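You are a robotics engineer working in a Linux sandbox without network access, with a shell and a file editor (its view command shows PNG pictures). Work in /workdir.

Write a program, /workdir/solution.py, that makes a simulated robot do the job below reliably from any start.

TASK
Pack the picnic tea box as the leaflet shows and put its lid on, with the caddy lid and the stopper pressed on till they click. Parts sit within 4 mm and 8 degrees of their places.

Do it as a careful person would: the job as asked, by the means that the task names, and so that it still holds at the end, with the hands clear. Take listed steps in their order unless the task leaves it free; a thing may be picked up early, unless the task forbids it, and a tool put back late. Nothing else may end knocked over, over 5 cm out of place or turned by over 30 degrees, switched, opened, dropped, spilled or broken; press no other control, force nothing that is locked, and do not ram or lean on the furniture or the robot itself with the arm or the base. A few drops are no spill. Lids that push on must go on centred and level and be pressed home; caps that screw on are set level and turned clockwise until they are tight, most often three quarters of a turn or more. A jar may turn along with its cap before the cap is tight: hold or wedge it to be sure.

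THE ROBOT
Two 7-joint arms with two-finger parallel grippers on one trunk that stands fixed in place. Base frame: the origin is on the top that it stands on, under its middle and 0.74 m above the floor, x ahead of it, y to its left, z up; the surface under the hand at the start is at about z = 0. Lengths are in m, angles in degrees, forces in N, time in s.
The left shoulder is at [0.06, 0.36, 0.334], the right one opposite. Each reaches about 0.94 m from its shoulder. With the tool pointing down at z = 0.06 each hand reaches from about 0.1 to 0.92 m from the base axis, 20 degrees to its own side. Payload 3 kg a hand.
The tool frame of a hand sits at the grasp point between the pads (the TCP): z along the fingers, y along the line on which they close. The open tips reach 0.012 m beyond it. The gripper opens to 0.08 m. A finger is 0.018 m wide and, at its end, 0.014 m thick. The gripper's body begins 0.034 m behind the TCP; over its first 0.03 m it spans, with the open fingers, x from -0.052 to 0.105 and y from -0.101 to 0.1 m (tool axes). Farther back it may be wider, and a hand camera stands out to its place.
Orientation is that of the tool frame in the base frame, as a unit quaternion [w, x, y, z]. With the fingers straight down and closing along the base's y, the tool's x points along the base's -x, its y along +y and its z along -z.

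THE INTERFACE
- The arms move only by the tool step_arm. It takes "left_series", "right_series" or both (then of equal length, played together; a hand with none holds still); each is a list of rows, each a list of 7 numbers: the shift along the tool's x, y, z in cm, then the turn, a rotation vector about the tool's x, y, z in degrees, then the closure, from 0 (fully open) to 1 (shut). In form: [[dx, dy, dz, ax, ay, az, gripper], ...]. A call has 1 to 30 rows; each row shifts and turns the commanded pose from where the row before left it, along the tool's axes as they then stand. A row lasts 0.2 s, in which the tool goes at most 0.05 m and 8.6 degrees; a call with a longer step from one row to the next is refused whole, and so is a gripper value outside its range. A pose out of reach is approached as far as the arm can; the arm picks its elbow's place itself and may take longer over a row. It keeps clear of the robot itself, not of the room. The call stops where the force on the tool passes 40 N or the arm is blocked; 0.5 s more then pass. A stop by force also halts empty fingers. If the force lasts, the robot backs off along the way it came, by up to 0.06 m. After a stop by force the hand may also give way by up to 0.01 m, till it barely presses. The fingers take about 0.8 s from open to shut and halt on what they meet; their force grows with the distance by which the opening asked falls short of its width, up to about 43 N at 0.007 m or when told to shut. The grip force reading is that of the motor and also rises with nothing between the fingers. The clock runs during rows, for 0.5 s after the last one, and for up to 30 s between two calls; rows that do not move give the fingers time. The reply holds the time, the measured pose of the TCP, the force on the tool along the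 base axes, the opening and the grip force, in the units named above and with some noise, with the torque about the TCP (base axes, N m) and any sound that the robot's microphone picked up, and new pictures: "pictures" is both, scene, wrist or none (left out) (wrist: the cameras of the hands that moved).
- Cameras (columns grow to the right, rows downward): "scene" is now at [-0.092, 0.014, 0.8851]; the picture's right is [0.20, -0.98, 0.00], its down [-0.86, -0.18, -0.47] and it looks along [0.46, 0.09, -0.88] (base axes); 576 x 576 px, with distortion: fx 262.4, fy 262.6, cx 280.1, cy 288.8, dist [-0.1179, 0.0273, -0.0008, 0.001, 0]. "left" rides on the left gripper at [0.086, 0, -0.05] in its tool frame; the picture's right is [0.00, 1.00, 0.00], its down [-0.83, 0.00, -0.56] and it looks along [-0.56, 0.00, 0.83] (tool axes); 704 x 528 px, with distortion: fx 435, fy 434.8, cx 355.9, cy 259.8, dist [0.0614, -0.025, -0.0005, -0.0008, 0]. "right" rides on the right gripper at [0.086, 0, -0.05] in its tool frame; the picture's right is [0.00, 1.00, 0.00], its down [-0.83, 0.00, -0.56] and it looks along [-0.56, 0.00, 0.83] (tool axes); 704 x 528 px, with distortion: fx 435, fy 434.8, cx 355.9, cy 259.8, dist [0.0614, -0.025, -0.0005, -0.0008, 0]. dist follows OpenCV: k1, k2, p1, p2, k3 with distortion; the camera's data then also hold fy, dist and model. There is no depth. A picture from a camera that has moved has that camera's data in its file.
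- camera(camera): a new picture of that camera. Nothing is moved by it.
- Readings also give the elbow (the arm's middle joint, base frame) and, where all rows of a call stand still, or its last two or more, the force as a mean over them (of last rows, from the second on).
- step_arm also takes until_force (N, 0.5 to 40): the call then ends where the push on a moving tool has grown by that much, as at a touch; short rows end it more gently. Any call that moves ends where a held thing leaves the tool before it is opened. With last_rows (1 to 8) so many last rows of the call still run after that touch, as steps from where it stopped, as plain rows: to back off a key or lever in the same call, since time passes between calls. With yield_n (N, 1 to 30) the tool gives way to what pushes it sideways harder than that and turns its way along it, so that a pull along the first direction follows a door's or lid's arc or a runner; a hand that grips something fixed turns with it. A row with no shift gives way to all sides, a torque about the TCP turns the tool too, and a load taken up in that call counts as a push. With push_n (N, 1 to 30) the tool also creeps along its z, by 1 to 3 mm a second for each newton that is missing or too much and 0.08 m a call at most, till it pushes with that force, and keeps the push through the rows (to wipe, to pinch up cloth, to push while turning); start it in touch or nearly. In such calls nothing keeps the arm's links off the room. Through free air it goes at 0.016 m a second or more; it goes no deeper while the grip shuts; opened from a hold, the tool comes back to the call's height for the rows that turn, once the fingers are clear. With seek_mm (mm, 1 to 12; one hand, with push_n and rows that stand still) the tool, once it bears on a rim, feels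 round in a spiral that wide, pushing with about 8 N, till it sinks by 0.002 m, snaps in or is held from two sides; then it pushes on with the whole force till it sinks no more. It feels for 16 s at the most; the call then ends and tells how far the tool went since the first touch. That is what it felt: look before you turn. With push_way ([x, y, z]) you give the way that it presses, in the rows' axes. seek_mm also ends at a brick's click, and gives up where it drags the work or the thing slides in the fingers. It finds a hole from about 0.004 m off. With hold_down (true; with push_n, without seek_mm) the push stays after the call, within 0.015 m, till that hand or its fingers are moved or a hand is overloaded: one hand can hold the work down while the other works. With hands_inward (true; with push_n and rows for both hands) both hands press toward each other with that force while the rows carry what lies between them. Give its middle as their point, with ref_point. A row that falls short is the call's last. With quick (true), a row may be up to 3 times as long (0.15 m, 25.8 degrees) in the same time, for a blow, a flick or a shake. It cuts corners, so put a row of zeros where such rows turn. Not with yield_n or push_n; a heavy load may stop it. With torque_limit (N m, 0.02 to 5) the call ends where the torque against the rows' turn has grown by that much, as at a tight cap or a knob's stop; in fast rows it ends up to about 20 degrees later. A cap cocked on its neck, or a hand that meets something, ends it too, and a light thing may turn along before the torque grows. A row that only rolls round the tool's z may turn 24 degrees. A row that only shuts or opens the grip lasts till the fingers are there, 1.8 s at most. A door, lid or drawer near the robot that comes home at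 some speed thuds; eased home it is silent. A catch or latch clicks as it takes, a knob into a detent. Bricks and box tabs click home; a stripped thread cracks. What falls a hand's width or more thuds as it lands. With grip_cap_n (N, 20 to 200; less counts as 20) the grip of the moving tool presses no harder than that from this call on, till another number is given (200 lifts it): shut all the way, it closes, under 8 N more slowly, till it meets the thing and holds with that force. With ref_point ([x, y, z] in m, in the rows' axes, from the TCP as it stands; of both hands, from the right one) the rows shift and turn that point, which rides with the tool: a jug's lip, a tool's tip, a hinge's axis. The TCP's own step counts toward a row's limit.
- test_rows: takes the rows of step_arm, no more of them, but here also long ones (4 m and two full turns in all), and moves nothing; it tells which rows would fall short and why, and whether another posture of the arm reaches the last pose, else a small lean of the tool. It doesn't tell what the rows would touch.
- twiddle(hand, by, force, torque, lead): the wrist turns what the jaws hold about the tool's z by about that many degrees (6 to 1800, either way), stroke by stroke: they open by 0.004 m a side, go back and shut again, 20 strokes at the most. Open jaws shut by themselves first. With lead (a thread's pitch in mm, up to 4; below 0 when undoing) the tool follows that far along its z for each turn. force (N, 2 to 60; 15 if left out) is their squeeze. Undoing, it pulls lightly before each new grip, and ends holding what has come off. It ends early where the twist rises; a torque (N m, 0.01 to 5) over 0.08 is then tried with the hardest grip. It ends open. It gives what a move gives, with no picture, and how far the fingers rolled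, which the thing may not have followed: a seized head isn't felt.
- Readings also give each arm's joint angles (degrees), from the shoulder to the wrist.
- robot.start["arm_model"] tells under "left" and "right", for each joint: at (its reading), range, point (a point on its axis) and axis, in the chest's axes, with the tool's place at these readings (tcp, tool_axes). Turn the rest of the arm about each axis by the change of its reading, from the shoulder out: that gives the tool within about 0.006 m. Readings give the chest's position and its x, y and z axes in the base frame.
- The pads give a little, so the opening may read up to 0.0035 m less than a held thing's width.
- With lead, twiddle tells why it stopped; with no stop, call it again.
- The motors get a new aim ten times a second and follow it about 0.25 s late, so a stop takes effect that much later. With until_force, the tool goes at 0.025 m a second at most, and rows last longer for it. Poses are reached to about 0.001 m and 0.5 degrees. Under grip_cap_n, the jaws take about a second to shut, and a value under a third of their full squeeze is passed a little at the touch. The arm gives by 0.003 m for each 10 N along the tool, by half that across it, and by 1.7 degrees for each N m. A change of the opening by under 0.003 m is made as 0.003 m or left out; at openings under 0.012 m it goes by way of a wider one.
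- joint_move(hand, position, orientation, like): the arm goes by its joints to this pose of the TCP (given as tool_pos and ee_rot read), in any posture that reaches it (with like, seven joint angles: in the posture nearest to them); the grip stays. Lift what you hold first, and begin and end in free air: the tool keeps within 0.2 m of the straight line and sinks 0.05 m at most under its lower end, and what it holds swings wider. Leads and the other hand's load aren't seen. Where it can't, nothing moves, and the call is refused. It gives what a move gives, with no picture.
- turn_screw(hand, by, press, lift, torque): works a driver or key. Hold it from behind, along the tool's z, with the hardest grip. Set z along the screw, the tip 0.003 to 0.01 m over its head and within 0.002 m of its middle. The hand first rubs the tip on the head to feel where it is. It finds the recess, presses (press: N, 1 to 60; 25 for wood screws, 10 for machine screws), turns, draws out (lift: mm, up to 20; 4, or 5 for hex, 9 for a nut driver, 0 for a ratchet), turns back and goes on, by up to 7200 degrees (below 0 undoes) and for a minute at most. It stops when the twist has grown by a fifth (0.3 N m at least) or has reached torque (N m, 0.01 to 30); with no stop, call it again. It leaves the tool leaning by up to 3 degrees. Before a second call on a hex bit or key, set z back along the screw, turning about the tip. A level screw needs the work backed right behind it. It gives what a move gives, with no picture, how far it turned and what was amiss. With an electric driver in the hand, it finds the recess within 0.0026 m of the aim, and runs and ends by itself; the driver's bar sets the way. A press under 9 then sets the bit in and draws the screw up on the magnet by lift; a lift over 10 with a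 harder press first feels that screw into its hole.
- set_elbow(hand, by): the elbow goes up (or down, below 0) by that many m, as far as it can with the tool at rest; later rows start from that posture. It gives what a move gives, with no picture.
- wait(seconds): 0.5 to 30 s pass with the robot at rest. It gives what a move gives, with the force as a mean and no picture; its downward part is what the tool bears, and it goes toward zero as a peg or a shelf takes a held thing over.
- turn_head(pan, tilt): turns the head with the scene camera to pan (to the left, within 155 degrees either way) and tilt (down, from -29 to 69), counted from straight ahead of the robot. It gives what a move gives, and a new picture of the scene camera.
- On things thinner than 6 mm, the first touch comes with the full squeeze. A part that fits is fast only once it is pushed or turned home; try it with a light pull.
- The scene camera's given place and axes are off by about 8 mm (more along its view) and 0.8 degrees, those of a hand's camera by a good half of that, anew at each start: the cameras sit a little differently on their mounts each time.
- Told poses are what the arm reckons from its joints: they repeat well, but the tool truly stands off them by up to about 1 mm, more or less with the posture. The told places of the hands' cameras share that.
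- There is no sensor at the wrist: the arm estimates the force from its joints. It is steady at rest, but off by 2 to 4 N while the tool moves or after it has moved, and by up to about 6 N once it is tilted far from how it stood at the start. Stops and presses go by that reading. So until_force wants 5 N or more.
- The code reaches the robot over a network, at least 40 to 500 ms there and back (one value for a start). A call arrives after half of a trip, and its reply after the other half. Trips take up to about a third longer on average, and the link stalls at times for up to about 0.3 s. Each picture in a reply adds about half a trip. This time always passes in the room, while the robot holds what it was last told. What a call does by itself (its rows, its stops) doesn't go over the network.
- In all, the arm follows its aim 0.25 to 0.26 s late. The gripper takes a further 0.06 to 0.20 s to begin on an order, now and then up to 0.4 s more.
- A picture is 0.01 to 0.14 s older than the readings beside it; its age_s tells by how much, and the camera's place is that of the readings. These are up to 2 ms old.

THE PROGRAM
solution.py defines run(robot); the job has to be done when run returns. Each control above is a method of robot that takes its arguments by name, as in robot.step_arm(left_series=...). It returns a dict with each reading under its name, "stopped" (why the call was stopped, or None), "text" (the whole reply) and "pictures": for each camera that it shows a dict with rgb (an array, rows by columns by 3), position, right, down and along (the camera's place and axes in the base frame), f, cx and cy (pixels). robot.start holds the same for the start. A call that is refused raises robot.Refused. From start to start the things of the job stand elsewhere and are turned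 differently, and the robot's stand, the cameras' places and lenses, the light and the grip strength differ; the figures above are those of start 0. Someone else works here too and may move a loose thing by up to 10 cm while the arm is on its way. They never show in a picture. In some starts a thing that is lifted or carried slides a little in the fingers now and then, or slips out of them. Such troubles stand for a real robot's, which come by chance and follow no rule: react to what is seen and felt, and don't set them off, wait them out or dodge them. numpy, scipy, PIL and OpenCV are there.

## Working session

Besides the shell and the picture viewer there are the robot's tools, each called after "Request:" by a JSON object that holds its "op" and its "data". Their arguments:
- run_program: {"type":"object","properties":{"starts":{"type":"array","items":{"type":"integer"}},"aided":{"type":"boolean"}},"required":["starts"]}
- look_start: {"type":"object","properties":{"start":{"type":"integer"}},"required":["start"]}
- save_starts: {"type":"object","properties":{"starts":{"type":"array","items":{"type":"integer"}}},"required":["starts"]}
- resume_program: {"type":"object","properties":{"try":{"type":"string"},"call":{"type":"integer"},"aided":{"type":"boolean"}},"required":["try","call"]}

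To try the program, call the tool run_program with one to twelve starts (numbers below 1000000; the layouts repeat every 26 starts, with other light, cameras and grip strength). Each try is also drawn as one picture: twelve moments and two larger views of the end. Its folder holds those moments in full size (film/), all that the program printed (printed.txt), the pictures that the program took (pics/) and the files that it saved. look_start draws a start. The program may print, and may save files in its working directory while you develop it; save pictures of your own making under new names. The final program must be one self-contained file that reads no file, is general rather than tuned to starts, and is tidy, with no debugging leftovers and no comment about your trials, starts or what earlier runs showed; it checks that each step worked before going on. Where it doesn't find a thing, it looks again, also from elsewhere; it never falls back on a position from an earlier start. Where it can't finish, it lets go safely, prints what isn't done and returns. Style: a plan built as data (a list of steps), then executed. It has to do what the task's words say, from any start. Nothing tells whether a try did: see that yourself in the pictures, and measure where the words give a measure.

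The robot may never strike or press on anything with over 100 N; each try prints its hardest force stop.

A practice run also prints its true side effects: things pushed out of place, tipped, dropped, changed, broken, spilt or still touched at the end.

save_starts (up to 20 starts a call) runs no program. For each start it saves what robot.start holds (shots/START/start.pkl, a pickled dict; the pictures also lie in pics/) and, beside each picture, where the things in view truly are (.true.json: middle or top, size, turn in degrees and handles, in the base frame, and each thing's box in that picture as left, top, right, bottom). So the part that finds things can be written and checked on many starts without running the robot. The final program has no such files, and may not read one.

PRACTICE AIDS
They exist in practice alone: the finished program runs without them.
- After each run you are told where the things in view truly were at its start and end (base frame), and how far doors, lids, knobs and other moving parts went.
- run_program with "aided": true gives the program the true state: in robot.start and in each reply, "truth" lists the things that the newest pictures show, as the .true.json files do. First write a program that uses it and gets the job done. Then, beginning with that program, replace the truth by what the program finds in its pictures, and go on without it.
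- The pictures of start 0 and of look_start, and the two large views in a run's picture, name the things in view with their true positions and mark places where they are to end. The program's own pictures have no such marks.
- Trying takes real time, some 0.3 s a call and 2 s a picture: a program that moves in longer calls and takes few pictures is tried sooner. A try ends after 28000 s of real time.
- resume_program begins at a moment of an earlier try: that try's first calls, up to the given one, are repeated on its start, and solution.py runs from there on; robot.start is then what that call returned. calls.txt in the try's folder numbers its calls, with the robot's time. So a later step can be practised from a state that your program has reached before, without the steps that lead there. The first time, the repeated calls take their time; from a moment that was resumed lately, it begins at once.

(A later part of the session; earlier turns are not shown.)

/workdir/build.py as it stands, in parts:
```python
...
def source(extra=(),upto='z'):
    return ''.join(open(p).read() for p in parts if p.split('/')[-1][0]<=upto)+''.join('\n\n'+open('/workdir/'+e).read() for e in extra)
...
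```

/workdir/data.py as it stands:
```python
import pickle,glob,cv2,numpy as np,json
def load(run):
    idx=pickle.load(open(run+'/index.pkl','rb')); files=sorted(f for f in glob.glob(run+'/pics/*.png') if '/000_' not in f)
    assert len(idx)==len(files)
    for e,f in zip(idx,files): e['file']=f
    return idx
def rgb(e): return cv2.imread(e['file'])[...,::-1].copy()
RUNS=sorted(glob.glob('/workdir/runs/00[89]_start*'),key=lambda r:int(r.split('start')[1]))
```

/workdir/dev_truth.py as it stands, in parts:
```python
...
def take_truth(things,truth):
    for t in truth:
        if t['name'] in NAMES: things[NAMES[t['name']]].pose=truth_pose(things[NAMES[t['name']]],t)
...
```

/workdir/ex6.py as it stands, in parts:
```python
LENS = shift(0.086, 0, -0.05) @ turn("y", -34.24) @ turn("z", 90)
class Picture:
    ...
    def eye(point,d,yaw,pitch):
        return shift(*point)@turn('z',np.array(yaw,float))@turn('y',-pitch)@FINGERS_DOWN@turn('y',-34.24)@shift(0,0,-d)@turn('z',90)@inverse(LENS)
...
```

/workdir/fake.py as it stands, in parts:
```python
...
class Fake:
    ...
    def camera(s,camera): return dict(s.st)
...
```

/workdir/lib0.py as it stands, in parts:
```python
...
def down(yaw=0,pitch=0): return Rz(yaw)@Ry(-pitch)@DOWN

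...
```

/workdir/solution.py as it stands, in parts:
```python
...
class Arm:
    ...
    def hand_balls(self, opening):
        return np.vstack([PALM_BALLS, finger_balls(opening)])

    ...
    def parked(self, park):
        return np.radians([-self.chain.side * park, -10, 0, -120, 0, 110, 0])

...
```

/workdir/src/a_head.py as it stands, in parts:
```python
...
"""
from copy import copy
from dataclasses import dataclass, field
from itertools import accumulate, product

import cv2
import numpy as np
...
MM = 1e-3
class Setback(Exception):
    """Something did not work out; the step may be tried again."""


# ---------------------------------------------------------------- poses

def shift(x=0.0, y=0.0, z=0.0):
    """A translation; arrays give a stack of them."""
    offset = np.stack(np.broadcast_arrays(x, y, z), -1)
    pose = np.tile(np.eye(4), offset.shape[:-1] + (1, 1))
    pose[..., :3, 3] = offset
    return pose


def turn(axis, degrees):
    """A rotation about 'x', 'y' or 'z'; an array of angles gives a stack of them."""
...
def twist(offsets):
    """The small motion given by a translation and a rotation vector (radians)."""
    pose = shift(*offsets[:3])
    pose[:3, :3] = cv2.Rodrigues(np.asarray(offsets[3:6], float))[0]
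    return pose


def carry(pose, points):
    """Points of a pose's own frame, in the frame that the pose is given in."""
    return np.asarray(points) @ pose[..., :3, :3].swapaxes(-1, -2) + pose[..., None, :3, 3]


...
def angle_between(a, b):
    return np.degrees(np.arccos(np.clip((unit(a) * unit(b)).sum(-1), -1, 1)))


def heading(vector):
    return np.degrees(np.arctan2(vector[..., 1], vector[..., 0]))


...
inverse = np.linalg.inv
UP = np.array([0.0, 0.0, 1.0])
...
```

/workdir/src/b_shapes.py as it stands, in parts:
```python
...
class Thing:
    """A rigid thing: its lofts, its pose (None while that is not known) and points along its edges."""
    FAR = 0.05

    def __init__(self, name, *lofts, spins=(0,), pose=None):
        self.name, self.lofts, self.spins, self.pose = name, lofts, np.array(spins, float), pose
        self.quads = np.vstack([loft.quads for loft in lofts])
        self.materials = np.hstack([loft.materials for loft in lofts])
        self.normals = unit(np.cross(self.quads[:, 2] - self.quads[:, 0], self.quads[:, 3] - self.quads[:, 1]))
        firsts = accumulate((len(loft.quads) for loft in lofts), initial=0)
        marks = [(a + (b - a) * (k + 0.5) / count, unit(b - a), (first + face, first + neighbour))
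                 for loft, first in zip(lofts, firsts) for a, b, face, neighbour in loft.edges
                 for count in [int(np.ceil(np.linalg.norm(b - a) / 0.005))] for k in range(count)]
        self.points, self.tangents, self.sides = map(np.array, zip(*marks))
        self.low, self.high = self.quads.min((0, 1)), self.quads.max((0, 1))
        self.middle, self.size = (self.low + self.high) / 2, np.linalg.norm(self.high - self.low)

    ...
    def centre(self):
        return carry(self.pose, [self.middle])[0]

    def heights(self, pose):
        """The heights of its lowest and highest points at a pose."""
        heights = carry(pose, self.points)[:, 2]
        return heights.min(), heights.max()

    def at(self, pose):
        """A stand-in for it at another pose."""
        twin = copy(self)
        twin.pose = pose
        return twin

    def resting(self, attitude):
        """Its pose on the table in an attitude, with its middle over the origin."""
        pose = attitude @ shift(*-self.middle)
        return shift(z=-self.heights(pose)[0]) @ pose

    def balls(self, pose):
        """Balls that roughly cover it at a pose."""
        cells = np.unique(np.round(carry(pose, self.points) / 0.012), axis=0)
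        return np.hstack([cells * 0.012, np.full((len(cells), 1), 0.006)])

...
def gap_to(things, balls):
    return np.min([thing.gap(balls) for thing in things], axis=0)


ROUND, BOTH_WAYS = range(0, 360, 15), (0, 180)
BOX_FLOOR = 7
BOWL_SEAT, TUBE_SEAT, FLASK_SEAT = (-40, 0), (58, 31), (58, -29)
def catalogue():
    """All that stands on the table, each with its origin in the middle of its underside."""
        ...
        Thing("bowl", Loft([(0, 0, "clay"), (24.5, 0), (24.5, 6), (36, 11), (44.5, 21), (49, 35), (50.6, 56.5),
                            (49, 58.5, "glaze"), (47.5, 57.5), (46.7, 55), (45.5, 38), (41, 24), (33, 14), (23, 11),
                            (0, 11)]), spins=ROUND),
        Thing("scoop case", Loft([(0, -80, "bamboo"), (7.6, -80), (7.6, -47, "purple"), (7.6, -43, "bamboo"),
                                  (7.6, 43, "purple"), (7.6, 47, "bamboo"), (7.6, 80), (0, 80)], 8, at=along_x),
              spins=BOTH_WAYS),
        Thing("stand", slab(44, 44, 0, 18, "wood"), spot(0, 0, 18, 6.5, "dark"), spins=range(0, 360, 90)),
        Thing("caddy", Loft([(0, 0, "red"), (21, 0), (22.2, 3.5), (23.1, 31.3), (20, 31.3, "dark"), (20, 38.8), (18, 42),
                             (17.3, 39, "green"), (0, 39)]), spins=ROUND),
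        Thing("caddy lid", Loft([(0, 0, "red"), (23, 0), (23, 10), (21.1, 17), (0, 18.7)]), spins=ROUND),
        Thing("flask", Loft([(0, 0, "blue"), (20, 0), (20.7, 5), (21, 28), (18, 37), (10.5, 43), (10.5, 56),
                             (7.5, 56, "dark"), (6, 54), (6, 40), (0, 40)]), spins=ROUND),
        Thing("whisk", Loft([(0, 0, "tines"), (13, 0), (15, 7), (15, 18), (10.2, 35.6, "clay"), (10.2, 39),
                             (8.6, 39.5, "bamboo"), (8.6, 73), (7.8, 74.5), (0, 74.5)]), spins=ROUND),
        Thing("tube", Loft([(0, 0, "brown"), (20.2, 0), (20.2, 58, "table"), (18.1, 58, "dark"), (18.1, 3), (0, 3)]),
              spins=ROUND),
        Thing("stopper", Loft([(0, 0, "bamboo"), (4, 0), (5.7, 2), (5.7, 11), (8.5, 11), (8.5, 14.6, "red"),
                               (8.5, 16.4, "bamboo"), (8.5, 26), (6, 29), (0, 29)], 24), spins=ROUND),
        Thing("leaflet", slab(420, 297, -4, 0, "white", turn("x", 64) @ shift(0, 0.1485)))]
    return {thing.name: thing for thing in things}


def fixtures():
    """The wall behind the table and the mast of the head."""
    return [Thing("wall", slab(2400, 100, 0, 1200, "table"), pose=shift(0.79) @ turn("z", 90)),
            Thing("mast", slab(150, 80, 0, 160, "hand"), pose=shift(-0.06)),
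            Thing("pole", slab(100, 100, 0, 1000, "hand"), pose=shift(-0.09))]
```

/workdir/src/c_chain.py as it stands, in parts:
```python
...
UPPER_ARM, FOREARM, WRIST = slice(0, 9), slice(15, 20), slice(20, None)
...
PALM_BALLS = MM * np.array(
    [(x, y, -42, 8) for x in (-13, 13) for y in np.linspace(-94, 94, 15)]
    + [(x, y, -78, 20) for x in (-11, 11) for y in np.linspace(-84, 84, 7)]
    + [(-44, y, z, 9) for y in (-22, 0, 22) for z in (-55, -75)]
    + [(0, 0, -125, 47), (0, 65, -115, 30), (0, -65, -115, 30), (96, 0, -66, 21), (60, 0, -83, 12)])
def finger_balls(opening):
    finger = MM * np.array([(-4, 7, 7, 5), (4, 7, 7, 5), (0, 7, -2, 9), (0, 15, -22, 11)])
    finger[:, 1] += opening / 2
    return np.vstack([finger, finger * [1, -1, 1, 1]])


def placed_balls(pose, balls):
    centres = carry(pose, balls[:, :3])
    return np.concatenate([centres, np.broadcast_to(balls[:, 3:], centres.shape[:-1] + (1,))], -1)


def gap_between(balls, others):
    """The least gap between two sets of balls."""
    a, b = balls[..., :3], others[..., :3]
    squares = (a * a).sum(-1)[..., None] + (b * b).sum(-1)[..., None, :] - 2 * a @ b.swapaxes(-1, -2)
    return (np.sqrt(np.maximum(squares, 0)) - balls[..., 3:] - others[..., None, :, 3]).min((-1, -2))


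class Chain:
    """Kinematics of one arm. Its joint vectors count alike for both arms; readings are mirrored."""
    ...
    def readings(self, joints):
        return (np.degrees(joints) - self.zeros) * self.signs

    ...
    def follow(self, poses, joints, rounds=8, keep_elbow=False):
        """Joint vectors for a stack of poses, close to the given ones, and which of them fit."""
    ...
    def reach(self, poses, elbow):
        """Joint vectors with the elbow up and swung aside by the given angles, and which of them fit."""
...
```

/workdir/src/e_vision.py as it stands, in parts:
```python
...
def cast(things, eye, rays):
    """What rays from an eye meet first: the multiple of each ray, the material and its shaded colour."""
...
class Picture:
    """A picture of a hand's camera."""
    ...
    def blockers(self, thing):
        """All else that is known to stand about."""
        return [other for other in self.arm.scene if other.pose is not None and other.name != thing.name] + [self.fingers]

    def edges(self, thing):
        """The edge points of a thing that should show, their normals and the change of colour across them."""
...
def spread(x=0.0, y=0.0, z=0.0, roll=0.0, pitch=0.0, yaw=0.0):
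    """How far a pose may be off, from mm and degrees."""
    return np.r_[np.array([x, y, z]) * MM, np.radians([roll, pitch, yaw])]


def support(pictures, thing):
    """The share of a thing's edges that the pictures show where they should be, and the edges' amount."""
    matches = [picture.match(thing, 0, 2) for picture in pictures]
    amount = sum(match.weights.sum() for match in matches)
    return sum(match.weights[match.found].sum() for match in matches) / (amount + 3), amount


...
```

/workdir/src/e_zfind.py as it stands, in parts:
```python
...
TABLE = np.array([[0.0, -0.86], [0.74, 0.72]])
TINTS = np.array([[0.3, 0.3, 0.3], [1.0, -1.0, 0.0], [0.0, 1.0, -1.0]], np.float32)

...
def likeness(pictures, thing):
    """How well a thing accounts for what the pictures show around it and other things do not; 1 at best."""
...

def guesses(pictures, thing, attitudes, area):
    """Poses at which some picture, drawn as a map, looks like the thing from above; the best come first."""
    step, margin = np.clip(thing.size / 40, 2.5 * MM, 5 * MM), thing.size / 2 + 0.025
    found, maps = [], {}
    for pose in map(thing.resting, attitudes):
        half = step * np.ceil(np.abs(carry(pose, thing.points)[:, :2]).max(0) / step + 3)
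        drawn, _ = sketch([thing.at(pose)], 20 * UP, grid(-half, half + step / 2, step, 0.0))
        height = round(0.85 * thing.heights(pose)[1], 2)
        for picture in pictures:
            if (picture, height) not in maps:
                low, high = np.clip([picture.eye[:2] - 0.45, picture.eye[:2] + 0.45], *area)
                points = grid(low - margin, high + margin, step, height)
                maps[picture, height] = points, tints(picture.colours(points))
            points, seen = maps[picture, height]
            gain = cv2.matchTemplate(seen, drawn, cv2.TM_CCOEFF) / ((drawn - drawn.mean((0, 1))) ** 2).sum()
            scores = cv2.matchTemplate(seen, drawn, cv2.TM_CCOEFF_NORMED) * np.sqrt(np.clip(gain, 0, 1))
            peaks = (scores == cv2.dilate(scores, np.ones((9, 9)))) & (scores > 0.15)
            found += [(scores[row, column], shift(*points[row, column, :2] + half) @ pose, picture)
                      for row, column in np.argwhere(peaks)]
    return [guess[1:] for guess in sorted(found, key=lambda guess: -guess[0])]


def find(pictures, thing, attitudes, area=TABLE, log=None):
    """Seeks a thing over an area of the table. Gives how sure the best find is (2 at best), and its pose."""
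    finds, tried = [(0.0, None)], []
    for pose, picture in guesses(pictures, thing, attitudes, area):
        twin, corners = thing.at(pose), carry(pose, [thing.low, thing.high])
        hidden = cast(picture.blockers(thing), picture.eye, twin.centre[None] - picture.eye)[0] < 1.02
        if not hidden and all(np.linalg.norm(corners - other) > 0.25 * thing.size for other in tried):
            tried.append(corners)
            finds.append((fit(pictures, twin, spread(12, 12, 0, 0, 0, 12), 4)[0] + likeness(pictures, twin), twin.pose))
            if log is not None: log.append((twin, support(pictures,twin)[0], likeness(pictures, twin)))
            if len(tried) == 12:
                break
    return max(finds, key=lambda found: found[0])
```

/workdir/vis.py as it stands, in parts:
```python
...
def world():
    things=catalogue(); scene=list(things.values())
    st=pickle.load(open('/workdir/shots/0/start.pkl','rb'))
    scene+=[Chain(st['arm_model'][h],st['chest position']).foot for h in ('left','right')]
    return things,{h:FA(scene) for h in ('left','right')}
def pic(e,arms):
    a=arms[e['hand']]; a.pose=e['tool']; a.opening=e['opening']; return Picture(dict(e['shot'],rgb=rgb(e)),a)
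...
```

```bash
cd /workdir && python - <<'E'
s=open('/workdir/src/b_shapes.py').read()
s=s.replace('''    """A rigid thing: its lofts, its pose (None while that is not known) and points along its edges."""''','''    """A rigid thing with its lofts, its pose (None while that is not known) and what has been put on it.

    It looks the same when it is turned about its z by any of `spins`, and can rest at any of `tilts`.
    """''')
s=s.replace('''    def __init__(self, name, *lofts, spins=(0,), pose=None):
        self.name, self.lofts, self.spins, self.pose = name, lofts, np.array(spins, float), pose
''','''    def __init__(self, name, *lofts, spins=(0,), tilts=(0,), pose=None):
        self.name, self.lofts, self.spins, self.tilts = name, lofts, turn("z", np.array(spins, float)), tilts
        self.pose, self.riders = pose, []
''')
a=s.index('    def resting('); b=s.index('    def balls(')
s=s[:a]+'''    def move(self, pose):
        for rider in self.riders:
            rider.move(pose @ inverse(self.pose) @ rider.pose)
        self.pose = pose

    def rests(self, tilts):
        """Its poses on the table at the given tilts, in steps of yaw, with its middle over the origin."""
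        poses = [turn("z", yaw) @ turn("y", tilt) @ shift(*-self.middle) for tilt in tilts
                 for yaw in range(0, 360 if tilt % 180 else 360 // len(self.spins), 10 if self.size > 0.16 else 30)]
        return [shift(z=-self.heights(pose)[0]) @ pose for pose in poses]

'''+s[b:]
s=s.replace('''(0, 39)]), spins=ROUND)''','''(0, 39)]), spins=ROUND, tilts=(0, 90))''')
s=s.replace('''(0, 18.7)]), spins=ROUND)''','''(0, 18.7)]), spins=ROUND)''')
s=s.replace('''(6, 40), (0, 40)]), spins=ROUND)''','''(6, 40), (0, 40)]), spins=ROUND, tilts=(0, 90))''')
s=s.replace('''(0, 74.5)]), spins=ROUND)''','''(0, 74.5)]), spins=ROUND, tilts=(0, 90))''')
s=s.replace('''(18.1, 3), (0, 3)]),
              spins=ROUND)''','''(18.1, 3), (0, 3)]),
              spins=ROUND, tilts=(0, 90))''')
s=s.replace('''(0, 29)], 24), spins=ROUND)''','''(0, 29)], 24), spins=ROUND, tilts=(90, 0))''')
open('/workdir/src/b_shapes.py','w').write(s)

s=open('/workdir/src/e_zfind.py').read()
s=s.replace('def guesses(pictures, thing, attitudes, area):','def guesses(pictures, thing, tilts, area):').replace('for pose in map(thing.resting, attitudes):','for pose in thing.rests(tilts):')
a=s.index('def find(')
s=s[:a]+'''def find(pictures, thing, tilts, area=TABLE):
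    """Seeks a thing over an area of the table. Gives how sure the best find is (2 at best), and its pose."""
    finds, tried = [(0.0, None)], []
    for pose, picture in guesses(pictures, thing, tilts, area):
        twin, corners = thing.at(pose), carry(pose, [thing.low, thing.high])
        hidden = cast(picture.blockers(thing), picture.eye, twin.centre[None] - picture.eye)[0] < 1.02
        if not hidden and all(np.linalg.norm(corners - other) > 0.25 * thing.size for other in tried):
            tried.append(corners)
            finds.append((fit(pictures, twin, ON_TABLE, 4)[0] + likeness(pictures, twin), twin.pose))
            if len(tried) == 14:
                break
    return max(finds, key=itemgetter(0))


def find_leaflet(pictures, leaflet):
    """Like `find`, for the board that stands at the back of the table and faces the robot."""
    twins = [leaflet.at(shift(x, y) @ turn("z", -90)) for x in (0.55, 0.59) for y in np.arange(-0.6, 0.5, 0.04)]
    twin = max(twins, key=lambda twin: likeness(pictures, twin))
    return fit(pictures, twin, spread(30, 30, 0, 0, 0, 4), 24)[0] + likeness(pictures, twin), twin.pose
'''
s=s.replace('TINTS = np','ON_TABLE = spread(12, 12, 0, 0, 0, 12)\nTINTS = np')
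open('/workdir/src/e_zfind.py','w').write(s)
s=open('/workdir/src/a_head.py').read()
s=s.replace('from itertools import accumulate, product\n','from itertools import accumulate, product\nfrom operator import attrgetter, itemgetter\n').replace('dataclass, field','dataclass')
open('/workdir/src/a_head.py','w').write(s)
E
cat > src/f_arm.py <<'E'


# ---------------------------------------------------------------- moving the arms

FULL_OPENING = 0.08
TIPS = 0.0115
HOVER = 0.2
ELBOWS = np.radians([0, 35, -35, 70, -70])


@dataclass
class Approach:
    """A way for an arm to get to one of some tool poses: straight down from a posture that hovers over it."""
    arm: "Arm"
    score: float
    choice: int
    hover: np.ndarray


def best_of(options):
    return max(filter(None, options), key=attrgetter("score"), default=None)


class Arm:
    """One arm with its gripper, its camera and what it holds."""

    def __init__(self, robot, name, scene):
        self.robot, self.name, self.scene = robot, name, scene
        self.chain = Chain(robot.start["arm_model"][name], robot.start["chest position"])
        self.parked = np.radians([-125 * self.chain.side, -10, 0, -120, 0, 110, 0])
        self.other = None
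        self.mount = np.eye(4)
        self.load, self.hold = None, None
        self.asked = FULL_OPENING
        self.failed_postures = []
        self.read(robot.start)

    def read(self, reply):
        self.pose = shift(*reply[f"{self.name}_tool_pos"])
        self.pose[:3, :3] = Rotation.from_quat(np.roll(reply[f"{self.name}_ee_rot"], -1)).as_matrix()
        self.joints = self.chain.joints(np.array(reply[f"{self.name}_joint angles"]))
        self.opening = reply[f"{self.name}_grip_width"]

    def call(self, control, **arguments):
        try:
            reply = control(**arguments)
        except self.robot.Refused as refusal:
            raise Setback(f"the {self.name} arm refused a move: {refusal}") from refusal
        self.read(reply)
        if self.load:
            self.load.move(self.pose @ self.hold)
            if self.opening < 0.8 * MM:
                load, self.load = self.load, None
                raise Lost(load, f"the {load} slipped out of the fingers")
        return reply

    def picture(self):
        self.call(self.robot.wait, seconds=0.5)
        return Picture(self.robot.camera(camera=self.name)["pictures"][self.name], self)

    # -- straight moves

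    def rows(self, pose, step):
        """Rows that take the tool straight to a pose, at most `step` in each."""
        way = inverse(self.pose) @ pose
        spin = Rotation.from_matrix(way[:3, :3]).as_rotvec()
        count = int(np.ceil(max(np.linalg.norm(way[:3, 3]) / step, np.degrees(np.linalg.norm(spin)) / 5, 1)))
        return [[*(100 * way[:3, 3] @ twist([0, 0, 0, *spin * k / count])[:3, :3] / count), *np.degrees(spin) / count]
                for k in range(count)]

    def play(self, rows, **options):
        closure = float(np.clip(1 - self.asked / FULL_OPENING, 0, 1))
        series = {f"{self.name}_series": [[*map(float, row), closure] for row in rows]}
        return self.call(self.robot.step_arm, **series, **options)

    def feel(self, pose, step, **options):
        """Goes straight toward a pose till it is there or is stopped; gives the last reply."""
        while True:
            rows = self.rows(pose, step)
            reply = self.play(rows[:30], **options)
            if reply["stopped"] or len(rows) <= 30:
                return reply

    def glide(self, pose, step=0.02, **options):
        """Goes straight to a pose, through free air."""
        reply = self.feel(pose, step, **options)
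        if np.linalg.norm((self.pose - pose)[:3, 3]) > 3 * MM:
            raise Setback(f"the {self.name} hand fell short: {reply['stopped']}")

    def rise(self, height=HOVER):
        self.glide(shift(z=max(height - self.pose[2, 3], 0)) @ self.pose)

    def grip(self, opening):
        self.asked = opening
        self.play([[0] * 6])

    # -- clearance

    def obstacles(self, ignore=None):
        return [thing for thing in self.scene if thing.pose is not None and thing not in (self.load, ignore)]

    def body_balls(self, joints):
        hand = placed_balls(self.chain.tool(joints), hand_balls(FULL_OPENING))
        return np.concatenate([self.chain.balls(joints), hand], -2)

    def hand_room(self, poses, opening, ignore=None):
        """The gaps that the palm and the fingers leave to the things, at each of a stack of tool poses."""
        things, palm = self.obstacles(ignore), placed_balls(poses, PALM_BALLS)
        return np.array([np.minimum(gap_to(things, palm), (palm[..., 2] - palm[..., 3]).min(-1)),
                         gap_to(things, placed_balls(poses, finger_balls(opening)))])

    def link_room(self, joints, balls):
        """The gap that the links leave to the things, and the hand and the wrist to their own arm."""
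        links, hand = self.chain.balls(joints), placed_balls(self.chain.tool(joints), balls)
        far_end = np.concatenate([links[:, WRIST], hand], 1)
        return np.min([gap_to(self.obstacles(), links[:, 9:]), links[:, 9:, 2].min(1) - 0.06,
                       gap_between(far_end, links[:, UPPER_ARM]), gap_between(hand, links[:, FOREARM]) + 0.02], axis=0)

    def approach(self, poses, opening=FULL_OPENING, bias=0.0, ignore=None):
        """The roomiest way to one of a stack of tool poses, or None."""
        room = self.hand_room(poses, opening, ignore)
        worth = bias + np.sqrt(np.clip(room / 0.02, 0, 1)).sum(0) * 1.5
        lifts, balls = np.maximum(HOVER - poses[:, 2, 3], 0), hand_balls(opening)
        tall = [thing for thing in self.obstacles(ignore) if thing.high[2] > HOVER / 2]
        overhead = gap_to(tall, placed_balls(shift(z=lifts) @ poses, balls))
        choices, best = np.flatnonzero((room.min(0) > MM) & (overhead > 0.005)), None
        for elbow in ELBOWS:
            if not len(choices) or best and best.score > worth[choices].max() + 2.6 - 0.4 * abs(elbow):
                break
            hovers, fits = self.chain.reach(shift(z=lifts[choices]) @ poses[choices], np.full(len(choices), elbow))
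            fits &= self.chain.slack(hovers) > 4
            for posture in self.failed_postures:
                fits &= np.abs(hovers - posture).max(1) > 0.3
            chosen, hovers = choices[fits], hovers[fits]
            if not len(chosen):
                continue
            halfway, _ = self.chain.follow(shift(z=lifts[chosen] / 2) @ poses[chosen], hovers)
            lows, fits = self.chain.follow(poses[chosen], halfway)
            slack = np.minimum(self.chain.slack(hovers), self.chain.slack(lows))
            bodies = np.concatenate([self.body_balls(hovers), self.body_balls(lows)], 1)
            apart = gap_between(bodies, self.other.body_balls(self.other.parked))
            links = np.minimum(self.link_room(hovers, balls), self.link_room(lows, balls))
            scores = worth[chosen] + np.minimum([slack / 20, links / 0.04, apart / 0.13], 1).sum(0) - 0.4 * abs(elbow)
            scores -= 0.03 * np.abs(hovers - self.joints).max(1) + 0.3 * hovers[:, 4] ** 2
            scores[~fits | (slack < 4) | (links < 0.01) | (apart < 0.06) | (lows[:, 3] > -0.62)] = -np.inf
            k = scores.argmax()
            if np.isfinite(scores[k]):
                best = best_of([best, Approach(self, scores[k], chosen[k], hovers[k])])
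        return best

    # -- moves by the joints

    def is_clear(self, start, goal):
        """Whether the straight way between two postures keeps clear, as far as its ends allow."""
        path = np.linspace(start, goal, 3 + int(np.abs(goal - start).max() / 0.04))
        balls = hand_balls(self.opening)
        if self.load:
            balls = np.vstack([balls, self.load.balls(self.hold)])
        tools = self.chain.tool(path)
        hand = placed_balls(tools, balls)
        whole = np.concatenate([self.chain.balls(path), hand], 1)
        rooms = [(gap_to(self.obstacles(), hand), 0.025), (self.link_room(path, balls), 0.025),
                 (gap_between(whole, self.other.body_balls(self.other.joints)), 0.07),
                 (hand[..., 2].min(1), 0.1), (tools[:, 2, 3] - tools[[0, -1], 2, 3].min() + 0.04, 0.0)]
        return all(room.min() > min(margin, 0.8 * room[0], 0.8 * room[-1]) - MM for room, margin in rooms)

    def route(self, goal):
        """Postures that lead to a goal: straight, by way of higher ones, or drawn in. None if none do."""
        ends = np.array([self.joints, goal])
        raised, _ = self.chain.follow(shift(z=0.12) @ self.chain.tool(ends), ends)
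        drawn_in = np.array([[end[0] + end[2] * np.cos(end[1]), -0.17, 0, -2.1, 0, 1.93, end[6]] for end in ends])
        detours = [[], raised[1:], raised[:1], raised, drawn_in[1:], drawn_in[:1], drawn_in,
                   [raised[0], *drawn_in], [*drawn_in, raised[1]], [raised[0], *drawn_in, raised[1]]]
        for detour in detours:
            stops = np.array([self.joints, *detour, goal])
            if (self.chain.slack(stops[1:]) > 2).all() and all(map(self.is_clear, stops, stops[1:])):
                return stops

    def travel(self, goal):
        """Goes to a posture if there is a clear way to it, and tells whether there was."""
        stops = self.route(goal)
        if stops is None:
            return False
        for start, end in zip(stops, stops[1:]):
            legs = int(np.ceil(np.abs(end - start)[:6].max() / 1.2 + 1e-6))
            for joints in np.linspace(start, end, legs + 1)[1:]:
                pose = self.chain.tool(joints)
                reply = self.call(self.robot.joint_move, hand=self.name, position=pose[:3, 3].tolist(),
                                  orientation=np.roll(Rotation.from_matrix(pose[:3, :3]).as_quat(), 1).tolist(),
                                  like=self.chain.readings(joints).tolist())
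                if reply["stopped"]:
                    raise Setback(f"the {self.name} arm was stopped on its way: {reply['stopped']}")
        return True

    def park(self):
        goal = np.r_[self.parked[:6], self.joints[6]]
        return np.abs(goal - self.joints).max() < 0.15 or self.travel(goal)

    def hover(self, approach):
        """Sends the other arm out of the way and goes to the start of an approach."""
        self.failed_postures.append(approach.hover)
        there = self.other.park() and self.travel(approach.hover)
        if not (there or self.park() and self.other.park() and self.travel(approach.hover)):
            raise Setback(f"the {self.name} arm found no clear way")
        self.failed_postures.pop()
E
cat > src/g_bench.py <<'E'


# ---------------------------------------------------------------- keeping track of the things

SURVEYS = ([(0.36, -0.58), (0.36, -0.25), (0.36, 0.42), (0.36, 0.08)],
           [(0.48, 0.45), (0.22, 0.12), (0.48, -0.05), (0.22, -0.15), (0.48, -0.5), (0.2, -0.62)])
SURE = 0.95


def views(point, distances, yaws, tilts):
    """Tool poses at which the camera looks at a point, tilted from straight down."""
    distance, yaw, tilt = np.array(list(product(distances, yaws, tilts)), float).T
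    eyes = shift(*point) @ turn("z", yaw) @ turn("y", 180 - tilt) @ shift(z=-distance) @ turn("z", 90)
    return eyes @ inverse(LENS)


class Bench:
    """The two arms and what they know of the things on the table."""

    def __init__(self, robot):
        self.things = catalogue()
        scene = [*self.things.values(), *fixtures()]
        self.arms = left, right = Arm(robot, "left", scene), Arm(robot, "right", scene)
        left.other, right.other = right, left
        scene += [left.chain.foot, right.chain.foot]

    def look(self, arms, poses, bias=0.0):
        """A picture from one of some tool poses, in a list that is empty if none can be reached."""
        for _ in range(3):
            approach = best_of(arm.approach(poses, bias=bias) for arm in arms)
            if not approach:
                break
            with suppress(Setback):
                approach.arm.hover(approach)
                return [approach.arm.picture()]
        return []

    def overview(self, spots):
        """Pictures from high over some spots of the table, each by the arm on that side."""
        yaws = np.arange(-90, 91, 30)
        return [picture for x, y in spots for picture in
                self.look([self.arms[y < 0]], views((x, y, 0), [0.55], yaws, [0]), -np.abs(yaws) / 15)]

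    def calibrate(self, arm, pictures):
        """Finds how a camera sits on its mount, from views of the box from three sides."""
        box = self.things["box"]
        pictures = [picture for picture in pictures if picture.arm is arm]
        for side in (-90, 0, 100):
            poses = views(box.centre, (0.29, 0.36), side + np.arange(-40, 41, 20), (24, 12, 36))
            usual = views(box.centre, [0.29], [side], [24])
            pictures += self.look([arm], poses, -8 * np.linalg.norm((poses - usual)[:, :3, 3], axis=1))
        for slide in (56, 6):
            share, _ = fit(pictures, box, spread(15, 15, 0, 0, 0, 3), slide, mount_leeway=spread(8, 8, 10, 1, 1, 1))
        if share < 0.7:
            arm.mount = np.eye(4)
            raise Setback(f"the {arm.name} camera's pictures do not fit the box")

    def accept(self, thing, sureness, pose):
        thing.pose = pose if sureness > SURE else None
        return sureness > SURE

    def survey(self):
        """Calibrates both cameras and finds all things."""
        box, leaflet, pictures = self.things["box"], self.things["leaflet"], []
        for arm in self.arms:
            arm.rise(0.42)
        for spots in SURVEYS:
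            pictures += self.overview(spots)
            if all([self.accept(leaflet, *find_leaflet(pictures, leaflet)),
                    self.accept(box, *max((find([picture], box, [0]) for picture in pictures), key=itemgetter(0)))]):
                break
        else:
            raise Setback("the box and its leaflet were not both found")
        for arm in self.arms:
            self.calibrate(arm, pictures)
        self.accept(leaflet, *find_leaflet(pictures, leaflet))
        for thing in self.missing():
            self.accept(thing, *find(pictures, thing, thing.tilts[:1]))
        self.search(SURVEYS[1:], pictures)

    def missing(self):
        return [thing for thing in self.things.values() if thing.pose is None]

    def search(self, surveys, pictures=()):
        """Looks from one set of spots after another till nothing is missing."""
        for spots in surveys:
            if self.missing():
                pictures = [*pictures, *self.overview(spots)]
                for thing in self.missing():
                    self.accept(thing, *find(pictures, thing, thing.tilts))
        if self.missing():
            raise Setback(f"not found: {', '.join(map(str, self.missing()))}")

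    def refit(self, picture, thing, leeway, slide=12, frame=None):
        """Corrects a thing's pose by a picture. Tells whether it showed there; None if it is out of view."""
        twin = thing.at(thing.pose)
        if support([picture], twin)[1] < 12:
            return None
        sureness = fit([picture], twin, leeway, slide, frame)[0] + likeness([picture], twin)
        if sureness > 0.8:
            thing.move(twin.pose)
        return sureness > 0.8
E
cat > src/h_grasp.py <<'E'


# ---------------------------------------------------------------- choosing grasps

@dataclass
class Grasp:
    """How the fingers take a part (mm): what lies between the pads, how wide they open around it, how high
    their tips stand over its foot and how far beside its axis; and where on its axis they take it lying."""
    width: float
    opening: float
    tips: float
    aside: float = 0.0
    lying: float = 0.0


GRASPS = {"bowl": Grasp(5, 20, 44, aside=48), "caddy": Grasp(40, 54, 33.5), "caddy lid": Grasp(46, 57, 3),
          "tube": Grasp(4.5, 17, 44, aside=18), "whisk": Grasp(17, 29, 60), "flask": Grasp(21, 32, 44.5),
          "stopper": Grasp(17, 29, 13, lying=24), "tray": Grasp(7, 23, 21, aside=66.5),
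          "scoop case": Grasp(15, 29, 2), "lid": Grasp(14, 34, 17)}


def is_upright(part):
    return part.pose[2, 2] > 0.9


def holds(part, leans):
    """Tool poses in a part's own frame, for fingers that close level and lean by the given angles."""
    grasp = GRASPS[part.name]
    if is_upright(part):
        spot_under = shift(0, grasp.aside * MM, grasp.tips * MM)
    else:
        x, y, _ = carry(part.pose, [grasp.lying * MM * UP])[0]
        spot_under = inverse(part.pose) @ shift(x, y, part.heights(part.pose)[0] + 1.5 * MM) @ turn("z", heading(part.pose[:3, 2]))
    for lean, flip in product(leans, (0, 180) if grasp.aside or not is_upright(part) else (0,)):
        corner = TIPS * np.cos(np.radians(lean)) + 0.009 * abs(np.sin(np.radians(lean)))
        yield lean, spot_under @ shift(z=corner) @ turn("z", flip) @ turn("y", 180 + lean)


@dataclass
class Transfer:
    """A way to take a part and to bring it to its goal: the tool's pose in the part's frame, and the approach."""
    score: float
    tool: np.ndarray
    approach: Approach


def plan_transfer(arms, part, goal, leans):
    """The best way to take a part where it is so that the same hand can put it down at a goal, or None."""
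    opening, spins = GRASPS[part.name].opening * MM, part.spins if is_upright(part) else np.eye(4)[None]
    options = []
    for arm, (lean, tool) in product(arms, holds(part, leans)):
        taking = arm.approach(part.pose @ spins @ tool, opening, ignore=part)
        putting = taking and arm.approach(goal @ part.spins @ tool, opening, ignore=part)
        if putting:
            options.append(Transfer(taking.score + putting.score - abs(lean) / 40, spins[taking.choice] @ tool, taking))
    return best_of(options)
E
cat > src/i_skills.py <<'E'


# ---------------------------------------------------------------- handling the parts

@dataclass
class Step:
    """Puts a part on a seat of its holder (x, y, z; mm), into which it goes by `depth`."""
    part: str
    holder: str
    seat: tuple
    depth: float
    pressed: bool = False
    by_way_of: "Step" = None


IN_HAND = spread(3, 0.7, 3, 2, 8, 2)
IN_BOX = spread(3, 3, 0, 0, 0, 0)
AS_LEFT = spread(3, 3, 3, 3, 3, 3)


class Packer(Bench):
    """Carries out the steps."""

    def seat(self, step):
        return self.things[step.holder].pose @ shift(*np.array(step.seat) * MM)

    def take(self, part, transfer):
        """Looks at a part from high and from low, grips it and lifts it."""
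        arm, grasp = transfer.approach.arm, GRASPS[part.name]
        arm.hover(transfer.approach)
        arm.grip(grasp.opening * MM)
        for lift in (part.heights(part.pose)[1] + 0.045 - (part.pose @ transfer.tool)[2, 3], 0.0):
            planned = part.centre
            if not self.refit(arm.picture(), part, ON_TABLE):
                raise Lost(part, f"the {part} is not where it was")
            if np.linalg.norm(part.centre - planned) > 0.012:
                raise Setback(f"the {part} has moved")
            arm.glide(shift(z=lift) @ part.pose @ transfer.tool, *([0.02] if lift else [0.005]), **({} if lift else dict(until_force=8)))
        arm.grip(0.0)
        if not -4.5 < arm.opening / MM - grasp.width < 3:
            raise Lost(part, f"the fingers missed the {part}")
        arm.load, arm.hold = part, inverse(arm.pose) @ part.pose
        self.check_hold(arm, arm.picture())
        arm.rise()

    def check_hold(self, arm, picture):
        """Measures how the load sits in the fingers."""
        if self.refit(picture, arm.load, IN_HAND, frame=arm.pose):
            arm.hold = inverse(arm.pose) @ arm.load.pose

    def check_holder(self, picture, holder):
        box = self.things["box"]
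        if holder.name != "stand" and self.refit(picture, box, ON_TABLE) is False:
            raise Lost(box, "the box is not where it was")
        if holder is not box:
            self.refit(picture, holder, IN_BOX, 6)

    def put(self, arm, step):
        """Brings the load over its seat, lines it up by eye, lowers it till it bears and lets go."""
        part, holder, opening = arm.load, self.things[step.holder], GRASPS[step.part].opening * MM
        approach = arm.approach(self.seat(step) @ part.spins @ inverse(arm.hold), opening)
        if not approach:
            raise Setback(f"the {part} cannot be put down as it is held")
        spin = part.spins[approach.choice]
        arm.hover(approach)
        entry = (step.depth + 6) * MM
        for lift in (entry + 0.02, entry):
            picture = arm.picture()
            self.check_hold(arm, picture)
            self.check_holder(picture, holder)
            target = self.seat(step) @ spin @ inverse(arm.hold)
            arm.glide(shift(z=arm.pose[2, 3] - target[2, 3]) @ target)
            arm.glide(shift(z=lift) @ target, 0.005, until_force=8)
        reply = arm.feel(shift(z=-3 * MM) @ target, 1.5 * MM, until_force=6)
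        if step.pressed:
            for force in (12, 12):
                reply = arm.feel(shift(z=-12 * MM) @ target, 0.7 * MM, until_force=force)
        arm.load = None
        arm.grip(opening)
        arm.rise(arm.pose[2, 3] + 0.05)
        self.refit(arm.picture(), part, AS_LEFT, 6)
        arm.rise()

    def perform(self, step):
        part = self.things[step.part]
        if step.by_way_of and not is_upright(part):
            self.perform(step.by_way_of)
        stages = [(0,), (-15, 15, -30, 30), (-45, 45)] if is_upright(part) else [range(-56, 57, 4)]
        transfer = next(filter(None, (plan_transfer(self.arms, part, self.seat(step), leans) for leans in stages)), None)
        if not transfer:
            raise Setback(f"no hand can bring the {part} to its place")
        self.take(part, transfer)
        self.put(transfer.approach.arm, step)
        if step.holder != "stand":
            self.things[step.holder].riders.append(part)

    def regroup(self, setback):
        for arm in self.arms:
            if arm.pose[2, 3] < HOVER - 0.01:
                if not arm.load:
                    arm.grip(max(arm.asked, arm.opening + 0.012))
                arm.rise()
        if isinstance(setback, Lost):
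            x, y, _ = setback.thing.centre
            setback.thing.pose = None
            self.search([[(x, y)], *SURVEYS])
E
cat > src/j_plan.py <<'E'


# ---------------------------------------------------------------- the plan

PLAN = [
    Step("bowl", "box", (*BOWL_SEAT, BOX_FLOOR), depth=8),
    Step("caddy", "bowl", (0, 0, 11), depth=2),
    Step("caddy lid", "caddy", (0, 0, 31.3), depth=11, pressed=True),
    Step("tube", "box", (*TUBE_SEAT, BOX_FLOOR), depth=8),
    Step("whisk", "tube", (0, 0, 3), depth=55),
    Step("flask", "box", (*FLASK_SEAT, BOX_FLOOR), depth=8),
    Step("stopper", "flask", (0, 0, 45), depth=11, pressed=True, by_way_of=Step("stopper", "stand", (0, 0, 11), depth=7)),
    Step("tray", "box", (0, 0, 86), depth=6),
    Step("scoop case", "tray", (0, 0, 8), depth=12),
    Step("lid", "tray", (0, 0, 32), depth=6),
]


def run(robot):
    packer = Packer(robot)
    packer.survey()
    for step in PLAN:
        for attempt in range(3):
            try:
                packer.perform(step)
                break
            except Setback as setback:
                print(step.part, setback)
                packer.regroup(setback)
                if any(arm.load for arm in packer.arms):
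                    return
E
python - <<'E'
s=open('/workdir/src/a_head.py').read()
s=s.replace('from copy import copy','from contextlib import suppress\nfrom copy import copy')
s=s.replace('''may be tried again."""
''','''may be tried again."""


class Lost(Setback):
    """A thing is not where it was thought to be."""

    def __init__(self, thing, message):
        super().__init__(message)
        self.thing = thing
''')
open('/workdir/src/a_head.py','w').write(s)
s=open('/workdir/src/c_chain.py').read()
s=s.replace('''def placed_balls(''','''def hand_balls(opening):
    return np.vstack([PALM_BALLS, finger_balls(opening)])


def placed_balls(''')
open('/workdir/src/c_chain.py','w').write(s)
E
cat > t_plan.py <<'E'
import build,sys,time; G={}; exec(build.source(['dev_truth.py']),G); globals().update(G)
from fake import Fake
from data import *
np.set_printoptions(precision=2,suppress=True,linewidth=220)
import os
STANDS=pickle.load(open('tmp/stands.pkl','rb')) if os.path.exists('tmp/stands.pkl') else {}
for i in map(int,sys.argv[1:]):
    r=Fake(i,G); p=Packer(r); T=p.things; take_truth(T,r.start['truth'])
    if i<24:
        for e in load(RUNS[i])[:10][::-1]: take_truth(T,e['truth'])
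        for n,pose in STANDS[i].items(): T[n].pose=pose
    else: T['stand'].pose=shift(0.4,-0.6)
    line='%2d '%i; t=time.time()
    for a in p.arms:
        n=0
        for side in (-90,0,100): n+=bool(a.approach(views(T['box'].centre,(0.29,0.36),side+np.arange(-40,41,20),(24,12,36))))
        line+='%d'%n
    for step in PLAN[:6]+[PLAN[6].by_way_of]+PLAN[6:]:
        part=T[step.part]
        if part.pose is None: line+=' | %s ?'%step.part[:5]; part.pose=p.seat(step); continue
        stages=[(0,),(-15,15,-30,30),(-45,45)] if is_upright(part) else [range(-56,57,4)]
        tr=next(filter(None,(plan_transfer(p.arms,part,p.seat(step),l) for l in stages)),None)
        if tr: line+=' | %s%2.0f %4.1f'%(tr.approach.arm.name[0],angle_between((part.pose@tr.tool)[:3,2],-UP),tr.score)
        else: line+=' | '+step.part[:4].upper()+'!!!!'
        part.pose=p.seat(step)
        if step.holder=='stand': part.pose=shift(z=-0.004)@part.pose
    print(line,round(time.time()-t),flush=True)
E
cat > t_find.py <<'E'
from vis import *
cal=pickle.load(open('tmp/cal.pkl','rb')); out={}
for i in range(int(sys.argv[1]),24,int(sys.argv[2])):
    r=RUNS[i]; idx=load(r); things,arms=world(); T,_=world()
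    for e in idx[:10][::-1]: take_truth(T,e['truth'])
    ps=[pic(e,arms) for e in idx if e['tag']=='survey']; t=time.time()
    s,things['leaflet'].pose=find_leaflet(ps,things['leaflet']); line='%2d L%.2f/%2.0f'%(i,s,1000*np.linalg.norm(things['leaflet'].centre-T['leaflet'].centre))
    s,P=max((find([p],things['box'],[0]) for p in ps),key=itemgetter(0)); line+=' B%.2f/%2.0f/%d'%(s,1000*np.linalg.norm((P-T['box'].pose)[:3,3]),angle_between(P[:3,0],T['box'].pose[:3,0]))
    things['box'].pose=T['box'].pose
    for h in arms: arms[h].mount=cal[r,h][0]
    s,things['leaflet'].pose=find_leaflet(ps,things['leaflet']); line+=' L%.2f/%2.0f'%(s,1000*np.linalg.norm(things['leaflet'].centre-T['leaflet'].centre))
    for n,th in things.items():
        if th.pose is not None: continue
        s,th.pose=find(ps,th,th.tilts[:1]); line+=' %s%.2f/%.0f'%(n[:3],s,1000*np.linalg.norm(th.centre-T[n].centre) if T[n].pose is not None and th.pose is not None else -1)
    out[i]={n:things[n].pose for n in ('stand','stopper')}; print(line,round(time.time()-t),flush=True)
pickle.dump(out,open('tmp/stands%s.pkl'%sys.argv[1],'wb'))
E
export OMP_NUM_THREADS=1 OPENBLAS_NUM_THREADS=1; (python t_find.py 0 2 > tmp/o0 & python t_find.py 1 2 > tmp/o1; wait; cat tmp/o0 tmp/o1)
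```

```text
Still running in the background as job /tmp/bash_jobs.1000/7e7d6362a12b (pid 3255).
```

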